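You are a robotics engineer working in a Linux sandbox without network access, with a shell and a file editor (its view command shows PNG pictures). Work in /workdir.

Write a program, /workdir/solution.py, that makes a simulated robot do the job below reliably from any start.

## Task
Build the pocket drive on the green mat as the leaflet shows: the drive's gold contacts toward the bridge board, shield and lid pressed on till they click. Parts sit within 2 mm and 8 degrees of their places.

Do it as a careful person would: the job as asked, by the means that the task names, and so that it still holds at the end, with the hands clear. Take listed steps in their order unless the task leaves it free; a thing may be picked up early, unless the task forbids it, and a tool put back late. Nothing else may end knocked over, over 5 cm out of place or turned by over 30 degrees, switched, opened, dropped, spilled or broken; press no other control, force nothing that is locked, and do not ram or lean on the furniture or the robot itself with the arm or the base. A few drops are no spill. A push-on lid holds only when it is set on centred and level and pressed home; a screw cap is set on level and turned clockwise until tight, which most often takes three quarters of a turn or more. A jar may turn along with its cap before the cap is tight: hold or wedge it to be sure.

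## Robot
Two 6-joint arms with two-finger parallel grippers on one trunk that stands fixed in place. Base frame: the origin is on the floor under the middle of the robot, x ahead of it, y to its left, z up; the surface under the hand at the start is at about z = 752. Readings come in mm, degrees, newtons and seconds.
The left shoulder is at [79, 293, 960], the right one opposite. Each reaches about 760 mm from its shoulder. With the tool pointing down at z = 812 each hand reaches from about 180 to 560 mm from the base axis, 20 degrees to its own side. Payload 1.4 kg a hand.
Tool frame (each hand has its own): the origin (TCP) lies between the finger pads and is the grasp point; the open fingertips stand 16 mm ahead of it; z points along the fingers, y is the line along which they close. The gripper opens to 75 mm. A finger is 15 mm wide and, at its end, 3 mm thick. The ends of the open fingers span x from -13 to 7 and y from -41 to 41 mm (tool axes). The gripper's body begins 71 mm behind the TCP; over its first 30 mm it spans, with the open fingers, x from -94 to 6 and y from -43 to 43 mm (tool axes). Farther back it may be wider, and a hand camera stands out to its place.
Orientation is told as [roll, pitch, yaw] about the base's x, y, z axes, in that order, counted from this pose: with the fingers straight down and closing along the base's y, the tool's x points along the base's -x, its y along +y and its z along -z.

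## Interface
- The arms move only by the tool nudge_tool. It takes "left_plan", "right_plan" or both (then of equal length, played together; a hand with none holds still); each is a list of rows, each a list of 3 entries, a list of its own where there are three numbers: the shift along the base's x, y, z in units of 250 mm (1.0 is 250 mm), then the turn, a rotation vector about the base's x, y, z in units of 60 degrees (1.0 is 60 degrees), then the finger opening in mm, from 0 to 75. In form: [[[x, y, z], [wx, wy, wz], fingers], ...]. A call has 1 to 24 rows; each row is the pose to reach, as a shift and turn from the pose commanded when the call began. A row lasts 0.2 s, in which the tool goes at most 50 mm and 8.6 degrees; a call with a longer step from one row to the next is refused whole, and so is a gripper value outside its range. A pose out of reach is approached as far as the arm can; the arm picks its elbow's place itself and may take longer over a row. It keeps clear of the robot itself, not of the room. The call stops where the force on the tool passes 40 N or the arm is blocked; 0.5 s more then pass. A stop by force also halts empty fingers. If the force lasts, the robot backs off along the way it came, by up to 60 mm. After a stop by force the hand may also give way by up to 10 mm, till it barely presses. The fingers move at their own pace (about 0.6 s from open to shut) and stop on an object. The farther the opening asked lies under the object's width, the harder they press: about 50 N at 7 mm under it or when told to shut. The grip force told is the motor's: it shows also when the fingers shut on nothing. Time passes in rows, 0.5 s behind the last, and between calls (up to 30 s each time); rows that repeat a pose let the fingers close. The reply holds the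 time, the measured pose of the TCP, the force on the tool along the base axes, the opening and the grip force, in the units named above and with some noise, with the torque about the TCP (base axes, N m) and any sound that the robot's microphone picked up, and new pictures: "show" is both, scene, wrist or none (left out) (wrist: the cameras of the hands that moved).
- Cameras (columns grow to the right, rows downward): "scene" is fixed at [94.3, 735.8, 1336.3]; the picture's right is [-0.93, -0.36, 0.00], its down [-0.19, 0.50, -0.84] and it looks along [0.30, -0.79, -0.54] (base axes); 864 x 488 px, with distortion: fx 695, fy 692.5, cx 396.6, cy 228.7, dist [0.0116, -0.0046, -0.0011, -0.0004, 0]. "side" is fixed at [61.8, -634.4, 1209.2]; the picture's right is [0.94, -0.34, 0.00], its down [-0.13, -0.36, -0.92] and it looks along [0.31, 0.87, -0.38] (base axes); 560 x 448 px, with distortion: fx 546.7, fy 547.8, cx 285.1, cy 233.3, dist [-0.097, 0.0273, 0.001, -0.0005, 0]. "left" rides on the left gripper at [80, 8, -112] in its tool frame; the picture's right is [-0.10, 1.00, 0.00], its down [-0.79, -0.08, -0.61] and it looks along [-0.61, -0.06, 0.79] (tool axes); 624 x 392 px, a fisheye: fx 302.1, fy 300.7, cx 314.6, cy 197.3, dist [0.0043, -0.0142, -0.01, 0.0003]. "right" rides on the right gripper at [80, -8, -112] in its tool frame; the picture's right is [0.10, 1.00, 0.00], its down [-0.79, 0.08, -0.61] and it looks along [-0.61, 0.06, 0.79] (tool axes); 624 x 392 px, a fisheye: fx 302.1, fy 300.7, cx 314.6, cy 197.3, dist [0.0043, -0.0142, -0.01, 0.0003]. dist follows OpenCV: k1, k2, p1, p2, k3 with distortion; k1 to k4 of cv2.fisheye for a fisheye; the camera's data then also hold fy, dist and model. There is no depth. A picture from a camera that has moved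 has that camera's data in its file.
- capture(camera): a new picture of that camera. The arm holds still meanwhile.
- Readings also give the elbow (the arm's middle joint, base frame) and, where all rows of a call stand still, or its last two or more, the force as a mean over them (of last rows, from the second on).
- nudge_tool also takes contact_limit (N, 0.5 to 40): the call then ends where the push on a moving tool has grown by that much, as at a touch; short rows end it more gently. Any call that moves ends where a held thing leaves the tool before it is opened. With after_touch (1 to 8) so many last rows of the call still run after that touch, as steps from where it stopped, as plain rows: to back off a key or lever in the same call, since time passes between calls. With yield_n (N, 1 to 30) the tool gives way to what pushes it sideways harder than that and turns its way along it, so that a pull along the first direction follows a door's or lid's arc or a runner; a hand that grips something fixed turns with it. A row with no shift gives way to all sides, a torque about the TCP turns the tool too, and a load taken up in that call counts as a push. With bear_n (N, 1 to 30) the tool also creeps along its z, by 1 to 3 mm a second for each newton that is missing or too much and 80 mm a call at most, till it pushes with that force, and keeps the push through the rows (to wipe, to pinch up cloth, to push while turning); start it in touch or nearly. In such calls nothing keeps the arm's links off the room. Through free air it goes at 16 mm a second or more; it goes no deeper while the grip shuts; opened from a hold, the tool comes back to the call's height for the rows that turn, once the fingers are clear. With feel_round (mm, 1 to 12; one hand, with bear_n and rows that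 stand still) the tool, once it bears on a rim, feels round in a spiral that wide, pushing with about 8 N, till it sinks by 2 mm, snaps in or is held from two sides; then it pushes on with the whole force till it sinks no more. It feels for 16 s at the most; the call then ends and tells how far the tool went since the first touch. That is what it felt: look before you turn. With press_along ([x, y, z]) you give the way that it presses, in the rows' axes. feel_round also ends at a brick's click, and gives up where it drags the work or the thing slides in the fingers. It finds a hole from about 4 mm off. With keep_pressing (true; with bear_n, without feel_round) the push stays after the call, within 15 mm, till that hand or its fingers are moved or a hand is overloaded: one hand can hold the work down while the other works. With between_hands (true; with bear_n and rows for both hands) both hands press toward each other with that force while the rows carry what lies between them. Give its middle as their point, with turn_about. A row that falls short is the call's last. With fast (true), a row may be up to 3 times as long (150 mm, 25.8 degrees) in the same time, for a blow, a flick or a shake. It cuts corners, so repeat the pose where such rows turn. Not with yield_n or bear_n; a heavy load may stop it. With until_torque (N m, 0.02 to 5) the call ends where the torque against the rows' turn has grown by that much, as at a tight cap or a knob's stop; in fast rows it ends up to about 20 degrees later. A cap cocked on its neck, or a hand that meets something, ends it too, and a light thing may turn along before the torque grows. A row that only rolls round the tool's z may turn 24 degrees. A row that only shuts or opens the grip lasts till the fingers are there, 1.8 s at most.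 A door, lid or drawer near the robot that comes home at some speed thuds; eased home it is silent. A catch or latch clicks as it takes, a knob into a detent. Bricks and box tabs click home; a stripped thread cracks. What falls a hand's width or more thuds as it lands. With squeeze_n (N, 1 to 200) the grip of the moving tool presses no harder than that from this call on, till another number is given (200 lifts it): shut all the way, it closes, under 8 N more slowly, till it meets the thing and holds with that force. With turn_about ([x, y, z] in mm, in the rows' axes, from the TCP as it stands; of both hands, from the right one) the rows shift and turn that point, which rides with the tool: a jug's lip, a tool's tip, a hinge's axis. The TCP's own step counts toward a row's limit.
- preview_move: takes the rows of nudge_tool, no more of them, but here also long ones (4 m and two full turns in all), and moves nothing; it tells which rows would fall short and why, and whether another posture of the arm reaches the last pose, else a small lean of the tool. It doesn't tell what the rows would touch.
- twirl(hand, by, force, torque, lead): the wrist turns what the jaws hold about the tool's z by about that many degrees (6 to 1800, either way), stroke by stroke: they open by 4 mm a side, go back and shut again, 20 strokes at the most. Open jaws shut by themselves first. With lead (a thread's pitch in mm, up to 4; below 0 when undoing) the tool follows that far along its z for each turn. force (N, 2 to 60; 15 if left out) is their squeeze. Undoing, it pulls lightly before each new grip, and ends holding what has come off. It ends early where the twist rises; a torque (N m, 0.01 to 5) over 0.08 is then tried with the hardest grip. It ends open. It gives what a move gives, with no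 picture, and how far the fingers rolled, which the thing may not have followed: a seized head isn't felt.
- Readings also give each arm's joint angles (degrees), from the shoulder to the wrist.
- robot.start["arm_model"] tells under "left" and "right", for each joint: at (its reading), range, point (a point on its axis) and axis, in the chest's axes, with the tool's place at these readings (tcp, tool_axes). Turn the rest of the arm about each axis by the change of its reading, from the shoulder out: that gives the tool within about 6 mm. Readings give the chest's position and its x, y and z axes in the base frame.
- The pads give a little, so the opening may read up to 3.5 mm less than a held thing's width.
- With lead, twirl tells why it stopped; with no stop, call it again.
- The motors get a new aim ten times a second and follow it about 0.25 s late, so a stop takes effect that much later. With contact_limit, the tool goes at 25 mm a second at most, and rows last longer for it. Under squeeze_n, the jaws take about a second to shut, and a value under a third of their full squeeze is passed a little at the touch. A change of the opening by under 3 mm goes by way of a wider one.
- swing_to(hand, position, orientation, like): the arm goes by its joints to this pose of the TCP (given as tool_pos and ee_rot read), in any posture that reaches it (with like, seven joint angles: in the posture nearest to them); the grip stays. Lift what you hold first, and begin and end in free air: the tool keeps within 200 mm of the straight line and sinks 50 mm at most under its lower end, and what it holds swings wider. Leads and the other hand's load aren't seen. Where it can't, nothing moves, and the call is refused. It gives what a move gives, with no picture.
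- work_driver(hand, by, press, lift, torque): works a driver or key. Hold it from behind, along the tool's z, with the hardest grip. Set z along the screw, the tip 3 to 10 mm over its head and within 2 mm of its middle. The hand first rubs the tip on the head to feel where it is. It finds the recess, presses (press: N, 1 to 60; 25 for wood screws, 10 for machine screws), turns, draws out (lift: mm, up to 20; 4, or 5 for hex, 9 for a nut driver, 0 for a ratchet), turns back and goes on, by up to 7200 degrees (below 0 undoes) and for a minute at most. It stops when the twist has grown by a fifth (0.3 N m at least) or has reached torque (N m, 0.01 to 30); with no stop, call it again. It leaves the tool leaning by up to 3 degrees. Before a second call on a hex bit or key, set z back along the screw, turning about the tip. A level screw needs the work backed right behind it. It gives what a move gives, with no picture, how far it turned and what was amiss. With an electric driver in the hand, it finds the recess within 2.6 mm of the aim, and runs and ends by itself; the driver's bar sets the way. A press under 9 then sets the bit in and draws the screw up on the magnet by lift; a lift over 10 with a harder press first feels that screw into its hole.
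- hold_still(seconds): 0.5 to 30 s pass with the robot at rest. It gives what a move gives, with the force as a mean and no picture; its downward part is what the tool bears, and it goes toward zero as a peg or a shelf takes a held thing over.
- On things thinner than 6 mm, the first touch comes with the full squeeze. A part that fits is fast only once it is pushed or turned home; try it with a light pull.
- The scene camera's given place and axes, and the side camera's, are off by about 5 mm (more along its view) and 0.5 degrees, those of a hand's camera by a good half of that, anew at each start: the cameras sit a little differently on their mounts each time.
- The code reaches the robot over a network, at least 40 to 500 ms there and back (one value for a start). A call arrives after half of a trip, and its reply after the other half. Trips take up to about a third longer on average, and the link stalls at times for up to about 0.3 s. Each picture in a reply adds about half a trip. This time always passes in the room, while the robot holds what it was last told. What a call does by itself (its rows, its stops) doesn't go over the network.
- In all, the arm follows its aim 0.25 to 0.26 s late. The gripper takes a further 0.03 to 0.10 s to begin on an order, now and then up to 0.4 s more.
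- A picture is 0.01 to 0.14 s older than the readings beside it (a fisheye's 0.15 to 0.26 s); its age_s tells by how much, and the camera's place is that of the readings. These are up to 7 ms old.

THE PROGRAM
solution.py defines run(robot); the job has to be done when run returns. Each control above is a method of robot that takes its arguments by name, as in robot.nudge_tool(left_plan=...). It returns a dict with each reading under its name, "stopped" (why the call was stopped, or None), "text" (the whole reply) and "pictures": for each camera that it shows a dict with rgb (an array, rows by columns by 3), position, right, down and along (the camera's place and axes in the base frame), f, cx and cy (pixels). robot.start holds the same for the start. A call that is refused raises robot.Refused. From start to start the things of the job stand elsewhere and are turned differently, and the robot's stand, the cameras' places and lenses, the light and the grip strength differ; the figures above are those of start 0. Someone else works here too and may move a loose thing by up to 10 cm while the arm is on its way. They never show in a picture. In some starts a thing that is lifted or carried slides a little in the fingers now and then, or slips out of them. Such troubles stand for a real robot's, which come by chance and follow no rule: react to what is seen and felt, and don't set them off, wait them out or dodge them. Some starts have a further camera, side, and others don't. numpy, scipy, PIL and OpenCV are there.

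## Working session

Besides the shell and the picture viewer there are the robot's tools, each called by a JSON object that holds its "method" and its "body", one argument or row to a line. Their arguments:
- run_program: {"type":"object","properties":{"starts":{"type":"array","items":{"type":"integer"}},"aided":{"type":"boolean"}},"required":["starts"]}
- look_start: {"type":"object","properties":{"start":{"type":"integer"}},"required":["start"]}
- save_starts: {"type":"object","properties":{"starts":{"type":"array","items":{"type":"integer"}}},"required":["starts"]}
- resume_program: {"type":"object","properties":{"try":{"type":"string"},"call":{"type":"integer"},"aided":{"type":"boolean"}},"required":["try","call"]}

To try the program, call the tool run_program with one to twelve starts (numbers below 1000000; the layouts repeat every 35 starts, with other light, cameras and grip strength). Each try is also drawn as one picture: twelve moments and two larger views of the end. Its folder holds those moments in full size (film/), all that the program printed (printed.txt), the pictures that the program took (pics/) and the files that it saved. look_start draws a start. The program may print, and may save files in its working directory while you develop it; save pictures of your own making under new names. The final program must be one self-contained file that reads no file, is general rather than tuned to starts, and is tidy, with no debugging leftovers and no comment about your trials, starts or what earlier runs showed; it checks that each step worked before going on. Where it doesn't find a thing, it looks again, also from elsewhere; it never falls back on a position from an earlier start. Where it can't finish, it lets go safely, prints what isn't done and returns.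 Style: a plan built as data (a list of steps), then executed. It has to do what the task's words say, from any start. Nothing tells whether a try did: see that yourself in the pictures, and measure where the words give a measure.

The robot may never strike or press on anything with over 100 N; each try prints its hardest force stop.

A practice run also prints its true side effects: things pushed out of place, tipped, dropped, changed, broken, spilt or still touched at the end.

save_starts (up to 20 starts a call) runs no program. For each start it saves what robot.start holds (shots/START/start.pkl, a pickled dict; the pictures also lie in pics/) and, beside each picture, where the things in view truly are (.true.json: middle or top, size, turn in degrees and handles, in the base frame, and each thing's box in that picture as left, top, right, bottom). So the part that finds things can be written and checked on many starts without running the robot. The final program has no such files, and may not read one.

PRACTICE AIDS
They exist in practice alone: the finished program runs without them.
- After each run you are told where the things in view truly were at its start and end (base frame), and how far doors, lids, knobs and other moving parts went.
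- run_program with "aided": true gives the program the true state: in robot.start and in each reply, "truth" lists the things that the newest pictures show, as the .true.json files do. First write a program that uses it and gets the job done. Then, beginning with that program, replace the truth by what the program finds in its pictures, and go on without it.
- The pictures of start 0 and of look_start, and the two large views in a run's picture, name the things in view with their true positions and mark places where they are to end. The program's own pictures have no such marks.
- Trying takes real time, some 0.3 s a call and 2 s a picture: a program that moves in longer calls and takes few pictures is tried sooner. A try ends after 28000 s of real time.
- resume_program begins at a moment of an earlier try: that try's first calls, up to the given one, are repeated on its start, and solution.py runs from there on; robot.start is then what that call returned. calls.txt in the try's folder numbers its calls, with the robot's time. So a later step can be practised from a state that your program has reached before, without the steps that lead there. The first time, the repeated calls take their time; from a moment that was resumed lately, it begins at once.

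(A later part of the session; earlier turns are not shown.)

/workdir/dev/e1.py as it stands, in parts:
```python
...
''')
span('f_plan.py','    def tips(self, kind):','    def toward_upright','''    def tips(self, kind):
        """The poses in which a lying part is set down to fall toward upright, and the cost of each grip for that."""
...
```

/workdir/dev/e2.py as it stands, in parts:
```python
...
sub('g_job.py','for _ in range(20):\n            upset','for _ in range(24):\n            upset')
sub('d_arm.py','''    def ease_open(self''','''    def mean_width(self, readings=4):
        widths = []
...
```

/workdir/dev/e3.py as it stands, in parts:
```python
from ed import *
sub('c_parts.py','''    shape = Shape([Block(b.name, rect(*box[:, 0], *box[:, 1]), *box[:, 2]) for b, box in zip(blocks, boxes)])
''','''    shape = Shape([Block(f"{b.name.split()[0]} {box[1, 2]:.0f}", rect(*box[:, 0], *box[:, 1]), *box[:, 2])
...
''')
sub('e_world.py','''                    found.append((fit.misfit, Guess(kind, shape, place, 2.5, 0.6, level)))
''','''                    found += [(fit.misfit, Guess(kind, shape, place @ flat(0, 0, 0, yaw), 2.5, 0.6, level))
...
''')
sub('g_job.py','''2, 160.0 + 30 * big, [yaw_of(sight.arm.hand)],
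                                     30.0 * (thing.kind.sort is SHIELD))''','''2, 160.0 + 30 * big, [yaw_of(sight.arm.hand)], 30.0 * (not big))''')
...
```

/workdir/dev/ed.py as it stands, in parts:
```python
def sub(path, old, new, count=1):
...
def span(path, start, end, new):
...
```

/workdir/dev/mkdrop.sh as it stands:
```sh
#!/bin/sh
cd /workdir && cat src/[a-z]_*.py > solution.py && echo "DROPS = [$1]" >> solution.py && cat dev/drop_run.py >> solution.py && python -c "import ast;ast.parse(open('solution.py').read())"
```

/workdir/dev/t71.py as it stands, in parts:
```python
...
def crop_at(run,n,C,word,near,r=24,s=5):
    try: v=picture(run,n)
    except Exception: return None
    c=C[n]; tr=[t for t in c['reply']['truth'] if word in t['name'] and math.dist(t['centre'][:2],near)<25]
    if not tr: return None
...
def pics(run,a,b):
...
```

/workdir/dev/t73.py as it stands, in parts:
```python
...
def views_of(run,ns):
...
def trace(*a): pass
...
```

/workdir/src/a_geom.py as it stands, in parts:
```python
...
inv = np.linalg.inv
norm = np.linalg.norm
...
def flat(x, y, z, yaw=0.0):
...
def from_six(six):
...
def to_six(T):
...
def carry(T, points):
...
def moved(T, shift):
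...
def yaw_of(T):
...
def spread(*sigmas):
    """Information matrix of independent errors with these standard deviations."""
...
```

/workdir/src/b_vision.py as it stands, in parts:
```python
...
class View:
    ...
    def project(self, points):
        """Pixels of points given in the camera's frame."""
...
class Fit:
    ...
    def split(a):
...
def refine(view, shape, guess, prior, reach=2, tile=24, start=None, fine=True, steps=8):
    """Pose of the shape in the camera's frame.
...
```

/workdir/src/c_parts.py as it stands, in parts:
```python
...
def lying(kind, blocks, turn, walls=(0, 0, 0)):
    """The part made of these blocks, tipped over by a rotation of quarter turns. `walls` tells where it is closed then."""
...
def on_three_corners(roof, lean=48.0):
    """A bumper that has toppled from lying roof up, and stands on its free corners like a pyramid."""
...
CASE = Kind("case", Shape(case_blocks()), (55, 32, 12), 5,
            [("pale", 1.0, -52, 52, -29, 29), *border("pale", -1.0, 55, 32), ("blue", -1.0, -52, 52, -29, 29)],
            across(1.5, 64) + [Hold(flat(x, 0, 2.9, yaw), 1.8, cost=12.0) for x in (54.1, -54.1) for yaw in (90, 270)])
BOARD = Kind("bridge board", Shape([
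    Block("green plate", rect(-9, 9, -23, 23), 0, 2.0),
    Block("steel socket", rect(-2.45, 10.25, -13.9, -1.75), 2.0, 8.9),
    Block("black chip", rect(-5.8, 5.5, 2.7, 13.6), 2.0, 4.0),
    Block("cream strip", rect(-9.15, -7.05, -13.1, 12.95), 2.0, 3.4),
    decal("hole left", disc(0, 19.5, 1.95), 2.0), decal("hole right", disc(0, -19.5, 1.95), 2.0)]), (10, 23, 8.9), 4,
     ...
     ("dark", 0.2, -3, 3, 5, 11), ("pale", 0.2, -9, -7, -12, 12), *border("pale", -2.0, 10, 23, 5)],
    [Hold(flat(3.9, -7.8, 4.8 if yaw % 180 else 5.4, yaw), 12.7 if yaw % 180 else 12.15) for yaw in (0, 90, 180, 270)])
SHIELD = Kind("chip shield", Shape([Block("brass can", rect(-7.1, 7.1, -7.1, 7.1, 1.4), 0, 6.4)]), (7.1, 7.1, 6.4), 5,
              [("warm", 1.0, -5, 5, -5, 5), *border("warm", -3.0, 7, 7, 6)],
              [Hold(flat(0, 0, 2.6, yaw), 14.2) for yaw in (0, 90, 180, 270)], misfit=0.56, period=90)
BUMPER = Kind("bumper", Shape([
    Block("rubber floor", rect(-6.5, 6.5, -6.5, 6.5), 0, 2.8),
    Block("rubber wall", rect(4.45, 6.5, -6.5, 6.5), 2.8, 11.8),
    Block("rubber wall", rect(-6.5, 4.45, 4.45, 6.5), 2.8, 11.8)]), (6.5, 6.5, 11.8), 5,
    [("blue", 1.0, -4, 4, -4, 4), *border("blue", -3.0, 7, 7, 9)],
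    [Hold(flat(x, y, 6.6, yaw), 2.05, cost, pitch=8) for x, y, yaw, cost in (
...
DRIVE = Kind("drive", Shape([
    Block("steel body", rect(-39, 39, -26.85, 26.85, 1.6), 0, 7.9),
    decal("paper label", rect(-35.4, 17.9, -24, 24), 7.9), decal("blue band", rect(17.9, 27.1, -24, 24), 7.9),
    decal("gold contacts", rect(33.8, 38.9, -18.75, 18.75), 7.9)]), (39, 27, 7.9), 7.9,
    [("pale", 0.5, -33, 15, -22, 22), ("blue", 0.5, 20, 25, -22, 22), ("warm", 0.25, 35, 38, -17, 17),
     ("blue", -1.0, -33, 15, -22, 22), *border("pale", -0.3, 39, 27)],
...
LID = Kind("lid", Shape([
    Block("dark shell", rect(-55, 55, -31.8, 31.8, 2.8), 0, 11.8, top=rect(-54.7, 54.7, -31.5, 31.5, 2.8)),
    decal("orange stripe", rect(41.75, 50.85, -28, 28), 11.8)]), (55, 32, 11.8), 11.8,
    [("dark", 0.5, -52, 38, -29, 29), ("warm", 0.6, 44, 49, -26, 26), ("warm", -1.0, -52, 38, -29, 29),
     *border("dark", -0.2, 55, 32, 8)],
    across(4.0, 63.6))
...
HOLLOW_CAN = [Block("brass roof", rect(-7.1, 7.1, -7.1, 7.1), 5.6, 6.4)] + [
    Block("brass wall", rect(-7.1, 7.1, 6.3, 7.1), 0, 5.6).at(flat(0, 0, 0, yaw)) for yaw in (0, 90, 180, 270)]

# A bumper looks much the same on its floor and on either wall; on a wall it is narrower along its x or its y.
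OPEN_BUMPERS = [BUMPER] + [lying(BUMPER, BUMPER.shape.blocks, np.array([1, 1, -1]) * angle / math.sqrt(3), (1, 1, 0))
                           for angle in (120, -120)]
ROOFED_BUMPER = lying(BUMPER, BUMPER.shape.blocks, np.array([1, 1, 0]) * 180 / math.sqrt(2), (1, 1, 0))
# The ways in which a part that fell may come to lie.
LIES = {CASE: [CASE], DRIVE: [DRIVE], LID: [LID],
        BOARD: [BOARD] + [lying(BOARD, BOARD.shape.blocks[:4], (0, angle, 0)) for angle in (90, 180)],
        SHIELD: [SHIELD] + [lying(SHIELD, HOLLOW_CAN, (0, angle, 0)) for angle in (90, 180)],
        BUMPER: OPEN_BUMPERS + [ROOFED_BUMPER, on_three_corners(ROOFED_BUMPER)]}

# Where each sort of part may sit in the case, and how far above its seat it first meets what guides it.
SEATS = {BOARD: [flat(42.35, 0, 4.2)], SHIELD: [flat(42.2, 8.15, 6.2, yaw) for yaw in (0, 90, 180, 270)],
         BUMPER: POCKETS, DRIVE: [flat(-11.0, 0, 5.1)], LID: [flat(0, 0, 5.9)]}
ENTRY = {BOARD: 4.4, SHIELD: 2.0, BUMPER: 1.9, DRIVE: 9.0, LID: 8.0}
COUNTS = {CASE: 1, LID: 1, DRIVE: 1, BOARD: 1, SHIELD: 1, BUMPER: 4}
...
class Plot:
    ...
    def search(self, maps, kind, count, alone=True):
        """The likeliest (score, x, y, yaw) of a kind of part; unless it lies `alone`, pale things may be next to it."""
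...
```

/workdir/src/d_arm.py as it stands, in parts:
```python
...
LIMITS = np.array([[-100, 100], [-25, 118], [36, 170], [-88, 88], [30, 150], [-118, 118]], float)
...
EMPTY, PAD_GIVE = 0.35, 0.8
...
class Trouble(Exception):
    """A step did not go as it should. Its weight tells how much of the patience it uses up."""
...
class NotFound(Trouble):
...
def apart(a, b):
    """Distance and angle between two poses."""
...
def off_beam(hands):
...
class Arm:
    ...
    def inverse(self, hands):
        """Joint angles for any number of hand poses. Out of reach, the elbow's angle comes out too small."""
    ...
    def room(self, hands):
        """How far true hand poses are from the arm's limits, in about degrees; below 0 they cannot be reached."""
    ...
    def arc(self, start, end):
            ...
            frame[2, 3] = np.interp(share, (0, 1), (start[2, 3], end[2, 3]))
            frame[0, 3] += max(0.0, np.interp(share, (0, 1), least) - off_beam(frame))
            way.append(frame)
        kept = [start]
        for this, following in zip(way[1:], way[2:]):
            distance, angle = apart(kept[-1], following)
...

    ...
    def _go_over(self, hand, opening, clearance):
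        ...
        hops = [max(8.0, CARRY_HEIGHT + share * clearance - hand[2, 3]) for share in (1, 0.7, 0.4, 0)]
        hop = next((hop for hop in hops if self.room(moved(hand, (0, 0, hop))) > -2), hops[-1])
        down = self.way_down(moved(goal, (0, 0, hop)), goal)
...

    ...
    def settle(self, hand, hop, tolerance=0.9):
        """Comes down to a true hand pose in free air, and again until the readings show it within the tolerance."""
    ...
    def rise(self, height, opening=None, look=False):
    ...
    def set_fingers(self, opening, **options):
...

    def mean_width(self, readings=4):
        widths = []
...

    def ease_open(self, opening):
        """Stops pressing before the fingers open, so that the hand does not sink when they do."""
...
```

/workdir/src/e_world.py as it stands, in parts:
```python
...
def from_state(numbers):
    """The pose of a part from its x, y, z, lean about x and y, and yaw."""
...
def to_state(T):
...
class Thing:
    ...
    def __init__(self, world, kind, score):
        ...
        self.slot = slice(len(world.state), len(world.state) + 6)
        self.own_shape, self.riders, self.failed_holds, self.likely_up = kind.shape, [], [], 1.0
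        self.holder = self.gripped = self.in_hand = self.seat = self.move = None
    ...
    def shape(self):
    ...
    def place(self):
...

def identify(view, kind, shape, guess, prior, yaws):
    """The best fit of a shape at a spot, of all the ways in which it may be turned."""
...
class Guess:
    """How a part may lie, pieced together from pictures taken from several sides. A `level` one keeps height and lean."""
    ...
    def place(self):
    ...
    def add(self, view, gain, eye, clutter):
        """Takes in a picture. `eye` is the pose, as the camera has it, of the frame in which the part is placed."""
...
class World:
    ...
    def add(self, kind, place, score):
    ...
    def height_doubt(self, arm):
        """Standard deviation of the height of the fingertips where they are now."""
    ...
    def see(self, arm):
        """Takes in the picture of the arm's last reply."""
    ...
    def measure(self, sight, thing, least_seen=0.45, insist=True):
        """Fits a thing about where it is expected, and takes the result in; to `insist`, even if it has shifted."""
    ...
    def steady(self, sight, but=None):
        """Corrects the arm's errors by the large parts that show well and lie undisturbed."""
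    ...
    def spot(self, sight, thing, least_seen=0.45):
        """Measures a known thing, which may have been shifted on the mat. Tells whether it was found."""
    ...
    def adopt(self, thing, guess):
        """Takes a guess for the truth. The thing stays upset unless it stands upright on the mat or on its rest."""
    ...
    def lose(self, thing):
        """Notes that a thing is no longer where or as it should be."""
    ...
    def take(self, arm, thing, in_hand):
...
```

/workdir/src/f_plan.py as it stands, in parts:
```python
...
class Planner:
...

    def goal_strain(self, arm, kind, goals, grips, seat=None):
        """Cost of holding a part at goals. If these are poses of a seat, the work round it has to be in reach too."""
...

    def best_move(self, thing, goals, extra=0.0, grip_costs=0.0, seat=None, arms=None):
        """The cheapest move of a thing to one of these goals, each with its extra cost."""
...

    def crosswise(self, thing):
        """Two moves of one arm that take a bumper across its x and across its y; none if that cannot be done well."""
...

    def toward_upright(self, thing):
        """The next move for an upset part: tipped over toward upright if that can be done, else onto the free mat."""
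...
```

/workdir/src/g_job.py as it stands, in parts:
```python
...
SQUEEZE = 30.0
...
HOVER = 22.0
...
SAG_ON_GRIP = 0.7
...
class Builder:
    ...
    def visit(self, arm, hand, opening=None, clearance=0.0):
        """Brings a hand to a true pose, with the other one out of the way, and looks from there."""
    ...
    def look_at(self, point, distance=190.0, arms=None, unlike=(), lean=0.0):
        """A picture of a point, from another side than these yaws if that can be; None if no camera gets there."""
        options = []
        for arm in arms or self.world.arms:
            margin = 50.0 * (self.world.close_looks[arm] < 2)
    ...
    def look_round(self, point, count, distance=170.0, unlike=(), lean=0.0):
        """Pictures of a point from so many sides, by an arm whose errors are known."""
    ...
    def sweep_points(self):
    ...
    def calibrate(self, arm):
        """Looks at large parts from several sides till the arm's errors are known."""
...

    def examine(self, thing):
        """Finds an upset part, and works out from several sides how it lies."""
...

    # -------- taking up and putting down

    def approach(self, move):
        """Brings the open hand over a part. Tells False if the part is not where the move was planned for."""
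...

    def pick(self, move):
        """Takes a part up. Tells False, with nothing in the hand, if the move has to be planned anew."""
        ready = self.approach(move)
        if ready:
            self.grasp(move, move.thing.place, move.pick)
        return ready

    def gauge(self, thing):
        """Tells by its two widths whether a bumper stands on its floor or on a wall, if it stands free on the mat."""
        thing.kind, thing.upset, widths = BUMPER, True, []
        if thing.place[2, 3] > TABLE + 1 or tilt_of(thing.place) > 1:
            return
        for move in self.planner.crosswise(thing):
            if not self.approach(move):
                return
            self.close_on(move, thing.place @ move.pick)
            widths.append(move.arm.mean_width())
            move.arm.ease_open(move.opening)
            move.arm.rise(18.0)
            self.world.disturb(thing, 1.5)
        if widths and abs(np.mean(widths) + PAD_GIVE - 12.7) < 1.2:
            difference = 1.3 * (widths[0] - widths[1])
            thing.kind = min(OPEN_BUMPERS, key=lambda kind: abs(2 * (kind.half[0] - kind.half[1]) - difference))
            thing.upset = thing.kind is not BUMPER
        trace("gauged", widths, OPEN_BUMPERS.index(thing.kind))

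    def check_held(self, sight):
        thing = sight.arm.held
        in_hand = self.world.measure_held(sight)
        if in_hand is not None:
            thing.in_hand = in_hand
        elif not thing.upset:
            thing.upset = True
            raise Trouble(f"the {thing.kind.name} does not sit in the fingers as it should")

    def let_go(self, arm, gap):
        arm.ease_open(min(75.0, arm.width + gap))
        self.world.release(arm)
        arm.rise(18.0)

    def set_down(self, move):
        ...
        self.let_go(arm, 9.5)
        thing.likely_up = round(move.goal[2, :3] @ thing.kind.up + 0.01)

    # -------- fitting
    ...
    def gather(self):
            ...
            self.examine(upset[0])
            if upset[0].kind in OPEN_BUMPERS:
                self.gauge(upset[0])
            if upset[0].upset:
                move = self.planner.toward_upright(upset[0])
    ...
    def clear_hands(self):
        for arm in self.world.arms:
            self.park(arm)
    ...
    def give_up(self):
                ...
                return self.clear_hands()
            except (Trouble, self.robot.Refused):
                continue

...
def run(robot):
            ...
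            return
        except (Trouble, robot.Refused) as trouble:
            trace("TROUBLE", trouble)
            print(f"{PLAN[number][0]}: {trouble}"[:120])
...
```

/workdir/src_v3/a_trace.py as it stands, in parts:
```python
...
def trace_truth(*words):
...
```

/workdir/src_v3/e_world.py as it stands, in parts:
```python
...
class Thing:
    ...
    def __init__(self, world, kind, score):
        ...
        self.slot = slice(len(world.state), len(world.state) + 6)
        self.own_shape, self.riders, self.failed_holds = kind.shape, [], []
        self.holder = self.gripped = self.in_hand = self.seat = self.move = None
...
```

View /workdir/view/s1.png

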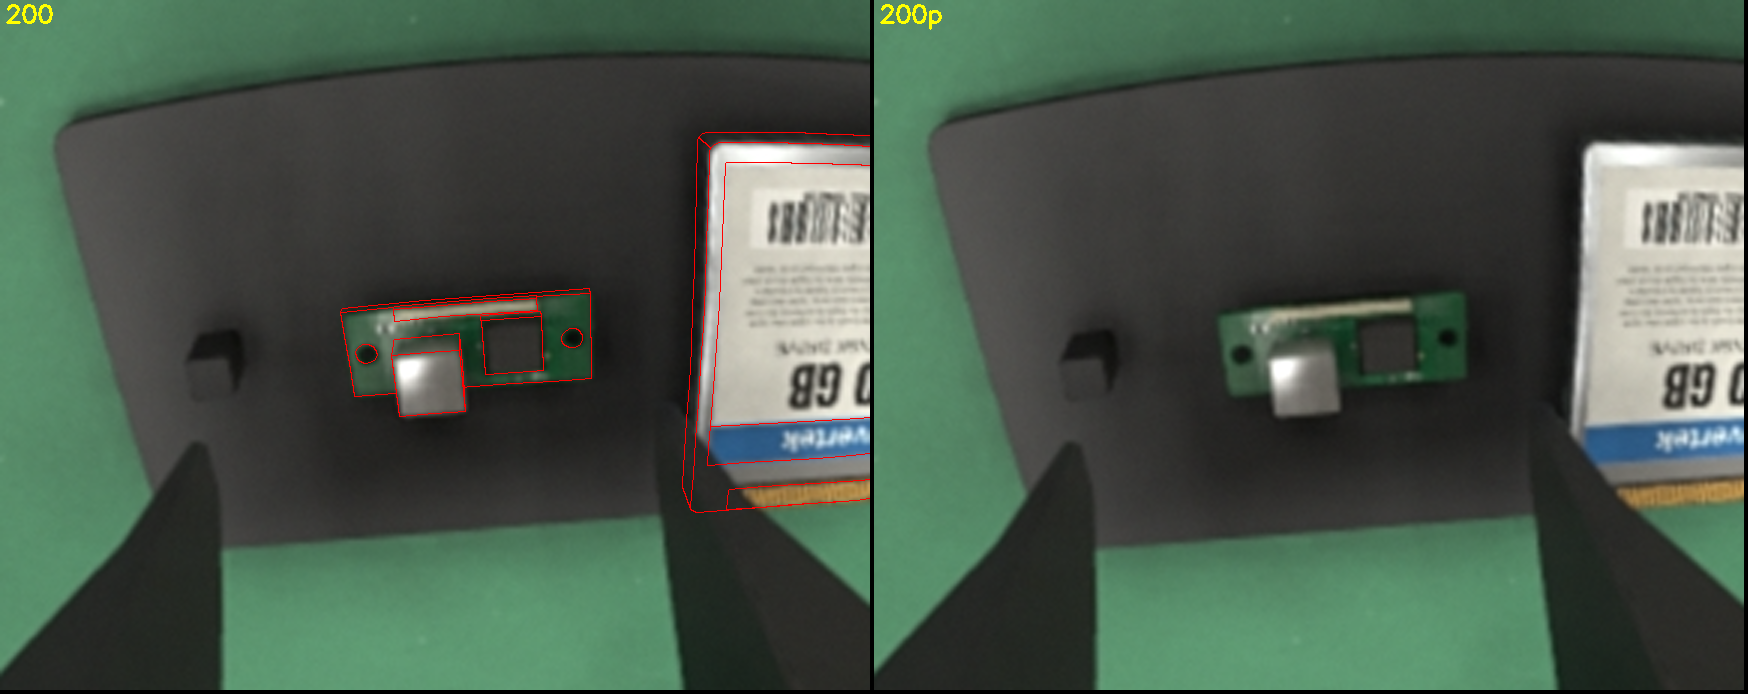

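```bash
cd /workdir/dev && cat > t76.py <<'EOF'
from t73 import *
import re
def valley(view,T):
    grid=np.mgrid[-7.5:7.51:0.5,-7.5:7.51:0.5].transpose(1,2,0)
    px=view.project(carry(T,np.dstack([grid,np.full(grid.shape[:2],6.4)]))).astype(np.float32)
    top=cv2.remap(view.rgb[...,0],px,None,cv2.INTER_LINEAR).astype(np.float32)
    filled=cv2.morphologyEx(top,cv2.MORPH_CLOSE,np.ones((15,15),np.uint8),borderType=cv2.BORDER_CONSTANT,borderValue=0) if 0 else cv2.morphologyEx(np.pad(top,8),cv2.MORPH_CLOSE,np.ones((15,15),np.uint8))[8:-8,8:-8]
    return np.percentile((1-top/filled)[4:-4,4:-4],85)
for run in ('025_start0','025_start14','025_start2','025_start24','024_start0','024_start2','022_start16'):
    L=open(f'/workdir/runs/{run}/trace.txt').read().split('\n')
    for i,l in enumerate(L):
        m=re.match(r'(\d+) examined chip shield ([02]) .*\[([^\]]*)\]$',l)
        if m:
            n=int(m[1]); st=np.array(m[3].split(),float); out=[]
            for v,cam,g in views_of(run,pics(run,n-8,n)[-3:]):
                f=refine(v,SHIELD.shape,inv(cam)@from_state(st),spread(2,2,.01,.01,.01,5),4)
                out.append((round(float(valley(v,inv(cam)@from_state(st))),2),f and round(float(valley(v,f.T)),2)))
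            print(run,n,m[2],L[i+1].split('truth')[-1][-22:],out)
EOF
python t76.py
```

```text
025_start0 30 0 ld 266,72 y116 t180 z0 [(0.29, 0.27), (0.43, 0.46), (0.28, 0.27)]
025_start0 135 0 ield 282,44 y-27 t0 z0 [(0.0, 0.0), (0.04, 0.04), (0.05, 0.06)]
025_start0 412 2 ield 307,95 y-29 t0 z0 [(0.0, 0.0), (0.0, 0.0), (0.01, 0.01)]
025_start0 422 0 ield 307,95 y-29 t0 z0 [(0.13, 0.14), (0.04, 0.04), (0.02, 0.02)]
025_start14 21 0 eld 266,-61 y171 t0 z0 [(0.01, 0.0), (0.0, 0.0), (0.01, 0.01)]Traceback (most recent call last):
  File "/workdir/dev/t76.py", line 15, in <module>
    for v,cam,g in views_of(run,pics(run,n-8,n)[-3:]):
                   ~~~~~~~~^^^^^^^^^^^^^^^^^^^^^^^^^^
  File "/workdir/dev/t73.py", line 5, in views_of
    c=C[n]; f=[f for f in F if f['arm']==c['arm'] and f['call']<=n+3][-1]; v=picture(run,n)
              ~~~~~~~~~~~~~~~~~~~~~~~~~~~~~~~~~~~~~~~~~~~~~~~~~~~~~~~^^^^
IndexError: list index out of range
```

```bash
cd /workdir/dev && sed -i "s/f=\[f for f in F if f\['arm'\]==c\['arm'\] and f\['call'\]<=n+3\]\[-1\]/f=min((f for f in F if f['arm']==c['arm']),key=lambda f:abs(f['call']-n))/" t73.py && python t76.py | cut -c1-130
```

```text
025_start0 30 0 ld 266,72 y116 t180 z0 [(0.29, 0.27), (0.43, 0.46), (0.28, 0.27)]
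025_start0 135 0 ield 282,44 y-27 t0 z0 [(0.0, 0.0), (0.04, 0.04), (0.05, 0.06)]
025_start0 412 2 ield 307,95 y-29 t0 z0 [(0.0, 0.0), (0.0, 0.0), (0.01, 0.01)]
025_start0 422 0 ield 307,95 y-29 t0 z0 [(0.13, 0.14), (0.04, 0.04), (0.02, 0.02)]
025_start14 21 0 eld 266,-61 y171 t0 z0 [(0.01, 0.0), (0.0, 0.0), (0.01, 0.01)]
025_start14 73 2 d 257,-74 y149 t180 z0 [(0.13, 0.07), (0.44, 0.44), (0.42, 0.43)]
025_start14 113 0 ield 349,-81 y30 t0 z0 [(0.13, 0.13), (0.13, 0.13), (0.03, 0.02)]
025_start14 305 2 d 282,-97 y-30 t180 z0 [(0.39, 0.37), (0.57, 0.57), (0.41, 0.38)]
025_start14 339 2 ld 349,-76 y-150 t0 z0 [(0.0, 0.0), (0.05, 0.05), (0.08, 0.08)]
025_start14 349 2 ld 349,-76 y-150 t0 z0 [(0.09, 0.09), (0.02, 0.01), (0.02, 0.03)]
025_start14 359 0 ld 349,-76 y-150 t0 z0 [(0.01, 0.02), (0.03, 0.03), (0.03, 0.03)]
025_start2 30 2 eld 333,39 y64 t180 z0 [(0.33, 0.3), (0.3, 0.31), (0.52, 0.54)]
025_start2 44 2 ld 382,55 y-30 t180 z0 [(0.17, 0.17), (0.35, 0.36), (0.53, 0.53)]
025_start2 109 0 hield 363,83 y30 t0 z0 [(0.0, 0.01), (0.02, 0.02), (0.0, 0.0)]
025_start2 126 2  411,-105 y-77 t180 z0 [(0.25, 0.23), (0.33, 0.33), (0.47, 0.46)]
025_start2 175 0 hield 368,74 y31 t0 z0 [(0.0, 0.0), (0.02, 0.01), (0.0, 0.0)]
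025_start2 243 0 eld 385,-113 y55 t0 z0 [(0.07, 0.08), (0.01, 0.01), (0.06, 0.06)]
025_start2 519 2  406,-108 y-60 t152 z0 [(0.35, 0.33), (0.28, 0.29), (0.25, 0.26)]
025_start2 548 2 384,-127 y-120 t152 z0 [(0.14, 0.19), (0.44, 0.46), (0.32, 0.32)]
025_start2 604 0 ield 408,-88 y30 t0 z0 [(0.09, 0.08), (0.05, 0.06), (0.0, 0.0)]
025_start24 28 0 eld 346,78 y-150 t0 z0 [(0.05, 0.05), (0.03, 0.03), (0.01, 0.01)]
025_start24 104 0 ield 335,42 y149 t0 z0 [(0.0, 0.0), (0.03, 0.03), (0.01, 0.01)]
025_start24 238 2 eld 344,52 y-5 t180 z0 [(0.06, 0.02), (0.43, 0.44), (0.45, 0.44)]
025_start24 268 0 eld 322,43 y-150 t0 z0 [(0.0, 0.0), (0.01, 0.01), (0.01, 0.01)]
024_start0 48 0 eld 253,12 y-151 t0 z0 [(0.0, 0.0), (0.01, 0.01), (0.07, 0.07)]
024_start2 45 0 ield 339,55 y119 t0 z0 [(0.01, 0.01), (0.07, 0.07), (0.01, 0.01)]
```

```bash
cd /workdir/dev && cat > t77.py <<'EOF'
from t73 import *
import re
for run in ('025_start14','025_start2','025_start24'):
    L=open(f'/workdir/runs/{run}/trace.txt').read().split('\n')
    for i,l in enumerate(L):
        m=re.match(r'(\d+) examined chip shield ([1]) .*\[([^\]]*)\]$',l)
        if m:
            n=int(m[1]); st=np.array(m[3].split(),float); out=[]; k=LIES[SHIELD][1]
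            V=views_of(run,pics(run,n-8,n)[-3:])
            for q in (0,180):
                g=Guess(k,k.shape,from_state(st)@flat(0,0,0,q),2.5,.6,True)
                for w,c,ga in V: g.add(w,ga,inv(c),0.25)
                out.append((round(float(np.mean(g.misfits)),2),np.round(g.misfits,2).tolist()))
            print(run,n,round(st[5]),L[i+1].split('truth')[-1][-14:],out)
EOF
python t77.py
```

```text
025_start14 91 -147 90 y-58 t90 z0 [(0.42, [0.54, 0.33, 0.38]), (0.42, [0.56, 0.31, 0.39])]
025_start14 99 -148 90 y-58 t90 z0 [(0.52, [0.48, 0.53, 0.55]), (0.52, [0.48, 0.53, 0.55])]
025_start14 322 -150 81 y121 t90 z0 [(0.47, [0.49, 0.51, 0.4]), (0.47, [0.5, 0.51, 0.39])]
025_start2 66 177 45 y-91 t90 z0 [(0.45, [0.35, 0.68, 0.33]), (0.46, [0.34, 0.69, 0.36])]
025_start2 75 176 45 y-91 t90 z0 [(0.38, [0.44, 0.33]), (0.4, [0.44, 0.36])]
025_start2 91 -29 ,55 y61 t90 z0 [(0.4, [0.35, 0.34, 0.51]), (0.39, [0.35, 0.35, 0.48])]
025_start2 142 -179 51 y-90 t90 z0 [(0.48, [0.37, 0.63, 0.44]), (0.48, [0.36, 0.66, 0.43])]
025_start2 160 -30 ,67 y60 t90 z0 [(0.52, [0.61, 0.38, 0.57]), (0.52, [0.61, 0.38, 0.57])]
025_start2 502 -172 ,-92 y8 t90 z0 [(0.31, [0.34, 0.21, 0.39]), (0.31, [0.34, 0.19, 0.4])]
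025_start2 534 29 -4 y-60 t90 z0 [(0.46, [0.48, 0.42, 0.47]), (0.44, [0.45, 0.39, 0.47])]
025_start2 572 -151 ,-4 y30 t90 z0 [(0.43, [0.48, 0.36, 0.45]), (0.44, [0.49, 0.39, 0.45])]
025_start2 587 60 5 y-120 t90 z0 [(0.33, [0.4, 0.23, 0.36]), (0.35, [0.44, 0.26, 0.36])]
025_start24 253 -122 76 y148 t90 z0 [(0.47, [0.42, 0.56, 0.43]), (0.46, [0.41, 0.56, 0.41])]
```

```bash
cd /workdir/dev && cat > e4.py <<'EOF'
from ed import *
span('g_job.py','    def approach(self, move):','    def check_held','''    def pick(self, move):
        """Takes a part up. Tells False, with nothing in the hand, if it is not where the move was planned for."""
        world, arm, thing = self.world, move.arm, move.thing
        trace("move", arm.name, thing.kind.name, to_six(move.pick), to_six(move.goal), move.cost, move.seat is not None)
        if world.close_looks[arm] < 4:
            self.calibrate(arm)
            return False
        planned = thing.place
        sight = self.visit(arm, planned @ move.pick @ flat(0, 0, HOVER), 75.0)
        hover = arm.hand
        world.steady(sight, thing)
        if thing.upset:
            world.measure(sight, thing, 0.3)
        elif not world.spot(sight, thing, 0.3):
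            world.lose(thing)
            raise Trouble(f"the {thing.kind.name} is not where it was")
        distance, angle = apart(planned, thing.place)
        trace("pick", thing.kind.name, to_six(thing.place), "moved", distance, angle, "doubt", world.height_doubt(arm))
        trace_truth(thing.kind.name.split()[-1])
        if distance > 8 or angle > 10 or apart(hover, arm.hand)[0] > 5:
            return False
        arm.set_fingers(move.opening)
        self.grasp(move, thing.place, move.pick)
        return True

    def grasp(self, move, place, grip):
        """Comes down round a part with the fingers open, grips it and lifts it a little."""
        world, arm, thing = self.world, move.arm, move.thing
        thing.move = move
        try:
            arm.settle(moved(place @ grip, (0, 0, SAG_ON_GRIP)), thing.kind.half[2] + 4.0)
            arm.set_fingers(0.0, squeeze_n=SQUEEZE)
            off = to_six(inv(grip) @ inv(place) @ arm.hand)
            trace("gripped", off, arm.width, move.width)
            if arm.width < EMPTY or abs(arm.width + PAD_GIVE - move.width) > (6.0 if thing.upset else 1.5):
                raise Trouble(f"the fingers did not close on the {thing.kind.name} as they should")
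        except Trouble:
            thing.failed_holds.append(move.hold)
            world.lose(thing)
            raise
        thing.failed_holds = []
        world.take(arm, thing, inv(grip @ from_six(off * (1, 0, 1, 0, 1, 0))))
        arm.rise(14.0, look=True)
        self.check_held(world.see(arm))

''')
sub('g_job.py','''            if upset[0].kind in OPEN_BUMPERS:
                self.gauge(upset[0])
''','')
span('d_arm.py','    def mean_width','    def ease_open','')
span('f_plan.py','    def crosswise','    def toward_upright','')
sub('f_plan.py',', seat=None, arms=None):',', seat=None):')
sub('f_plan.py','for arm in arms or self.world.arms:','for arm in self.world.arms:')
span('c_parts.py','# A bumper looks much the same','# Where each sort of part may sit','''# The ways in which a part that fell may come to lie.
FLIPPED_SHIELD = lying(SHIELD, HOLLOW_CAN, (0, 180, 0))
ROOFED_BUMPER = lying(BUMPER, BUMPER.shape.blocks, np.array([1, 1, 0]) * 180 / math.sqrt(2), (1, 1, 0))
LIES = {CASE: [CASE], DRIVE: [DRIVE], LID: [LID],
        BOARD: [BOARD] + [lying(BOARD, BOARD.shape.blocks[:4], (0, angle, 0)) for angle in (90, 180)],
        SHIELD: [SHIELD, lying(SHIELD, HOLLOW_CAN, (0, 90, 0)), FLIPPED_SHIELD],
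        BUMPER: [BUMPER] + [lying(BUMPER, BUMPER.shape.blocks, np.array([1, 1, -1]) * angle / math.sqrt(3), (1, 1, 0))
                            for angle in (120, -120)] + [ROOFED_BUMPER, on_three_corners(ROOFED_BUMPER)]}

''')
sub('c_parts.py','12.7 if yaw % 180 else 12.15) for yaw in (0, 90, 180, 270)])','12.7 if yaw % 180 else 12.15) for yaw in (0, 90, 180, 270)],\n    misfit=0.54)')
span('g_job.py','    def examine(self, thing):','    # -------- taking up and putting down','''    def sightings(self, thing):
        """Looks for an upset part, first where it was last. Yields each picture that seems to show it, with guesses."""
        world, last, big = self.world, thing.middle, thing.kind.big
        nearest = sorted(self.sweep_points(), key=lambda point: norm(point - last))
        looks = [(last, 190.0 + 40 * big, 0.1), (last, 240.0, 0.25)]
        for point, distance, laxness in looks + [(point, 250.0, lax) for lax in (0.05, 0.25) for point in nearest]:
            sight = self.look_at(point, distance, unlike=[yaw_of(arm.hand) for arm in world.arms] * (distance > 235))
            if sight is None:
                continue
            world.steady(sight)
            guesses = world.search(sight, thing, laxness)
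            if guesses and apart(guesses[0].place, sight.camera)[0] > 215 + 60 * big:
                sight = self.look_at(guesses[0].place[:3, 3], 170.0 + 30 * big) or sight
                world.steady(sight)
                guesses = world.search(sight, thing, 0.25)
            if guesses:
                yield sight, guesses

    def examine(self, thing):
        """Finds an upset part, and looks from several sides till it is plain how it lies."""
        world, big = self.world, thing.kind.big
        thing.measured = False
        for first, guesses in self.sightings(thing):
            sights = []
            others = self.look_round(guesses[0].place[:3, 3], 4, 160.0 + 30 * big, [yaw_of(first.arm.hand)], 30.0 * (not big))
            for sight in itertools.chain([first], others):
                if sights:
                    world.steady(sight)
                sights.append(sight)
                for guess in guesses:
                    guess.add(sight.view, sight.gain, inv(sight.camera), 0.25)
                best, *rivals = sorted(guesses, key=lambda guess: np.mean(guess.misfits))
                rivals = [guess for guess in rivals if guess.kind not in (best.kind, SHIELD, FLIPPED_SHIELD)]
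                if len(sights) >= 3 and all(np.mean(rival.misfits) > 1.12 * np.mean(best.misfits) for rival in rivals):
                    break
            if best.kind in (SHIELD, FLIPPED_SHIELD):
                best.kind = FLIPPED_SHIELD if np.median([hollowness(sight, best.place) for sight in sights]) > 0.2 else SHIELD
            trace("examined", thing.kind.name, LIES[best.kind.sort].index(best.kind), [(LIES[g.kind.sort].index(g.kind), np.array(g.misfits)) for g in sorted(guesses, key=lambda g: np.mean(g.misfits))[:4]], to_state(best.place))
            trace_truth(thing.kind.name.split()[-1])
            if sum(misfit < 1 for misfit in best.misfits) >= 2 and best.misfits[-1] + best.misfits[-2] < 2:
                return world.adopt(thing, best)
        raise NotFound(f"the {thing.kind.name} was not found")

''')
sub('g_job.py','''        thing.likely_up = round(move.goal[2, :3] @ thing.kind.up + 0.01)
''','')
sub('e_world.py','self.own_shape, self.riders, self.failed_holds, self.likely_up = kind.shape, [], [], 1.0','self.own_shape, self.riders, self.failed_holds = kind.shape, [], []')
sub('e_world.py','''def identify(view''','''def hollowness(sight, place):
    """How deep a dark band runs within the top of a shield that lies flat; upside down, its inner wall shows so."""
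    grid = np.mgrid[-7.5:7.6:0.5, -7.5:7.6:0.5].transpose(1, 2, 0)
    points = carry(inv(sight.camera) @ place, np.dstack([grid, np.full(grid.shape[:2], SHIELD.half[2])]))
    top = cv2.remap(sight.view.rgb[..., 0], sight.view.project(points).astype(np.float32), None, cv2.INTER_LINEAR) + 1.0
    filled = cv2.morphologyEx(np.pad(top, 8), cv2.MORPH_CLOSE, np.ones((15, 15), np.uint8))[8:-8, 8:-8]
    return np.percentile((1 - top / filled)[4:-4, 4:-4], 85)


def identify(view''')
sub('d_arm.py','''            frame[0, 3] += max(0.0, np.interp(share, (0, 1), least) - off_beam(frame))
''','''            frame[0, 3] += max(0.0, np.interp(share, (0, 1), least) - off_beam(frame))
            while self.inverse(frame)[3] > LIMITS[3, 1] - 3 and frame[2, 3] > min(start[2, 3], end[2, 3]) + 3:
                frame[2, 3] -= 3
''')
sub('d_arm.py','if self.room(moved(hand, (0, 0, hop))) > -2), hops[-1])','if self.room(moved(hand, (0, 0, hop))) > 1), hops[-1])')
sub('g_job.py','''        except (Trouble, robot.Refused) as trouble:
            trace("TROUBLE", trouble)''','''        except Exception as trouble:
            import traceback; trace("TROUBLE", trouble, "" if isinstance(trouble, Trouble) else "CRASH " + traceback.format_exc())''')
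sub('g_job.py','''            except (Trouble, self.robot.Refused):
                continue''','''            except Exception:
                continue''')
EOF
python e4.py && cd .. && ./build.sh && cp -r src src_v4 && cd dev && python - <<'EOF'
from t73 import *
for run,n in (('025_start0',30),('025_start0',412)):
    import re
    l=[l for l in open(f'/workdir/runs/{run}/trace.txt') if l.startswith(f'{n} examined')][0]; st=np.array(re.search(r'\[([^\]]*)\]$',l.strip())[1].split(),float)
    class S: pass
    for v,cam,g in views_of(run,pics(run,n-8,n)[-3:]):
        s=S(); s.view=v; s.camera=cam; print(round(hollowness(s,from_state(st)),2),end=' ')
EOF
```

```text
2532 solution.py
0.29 0.42 0.28 0.0 0.0 0.01 
```

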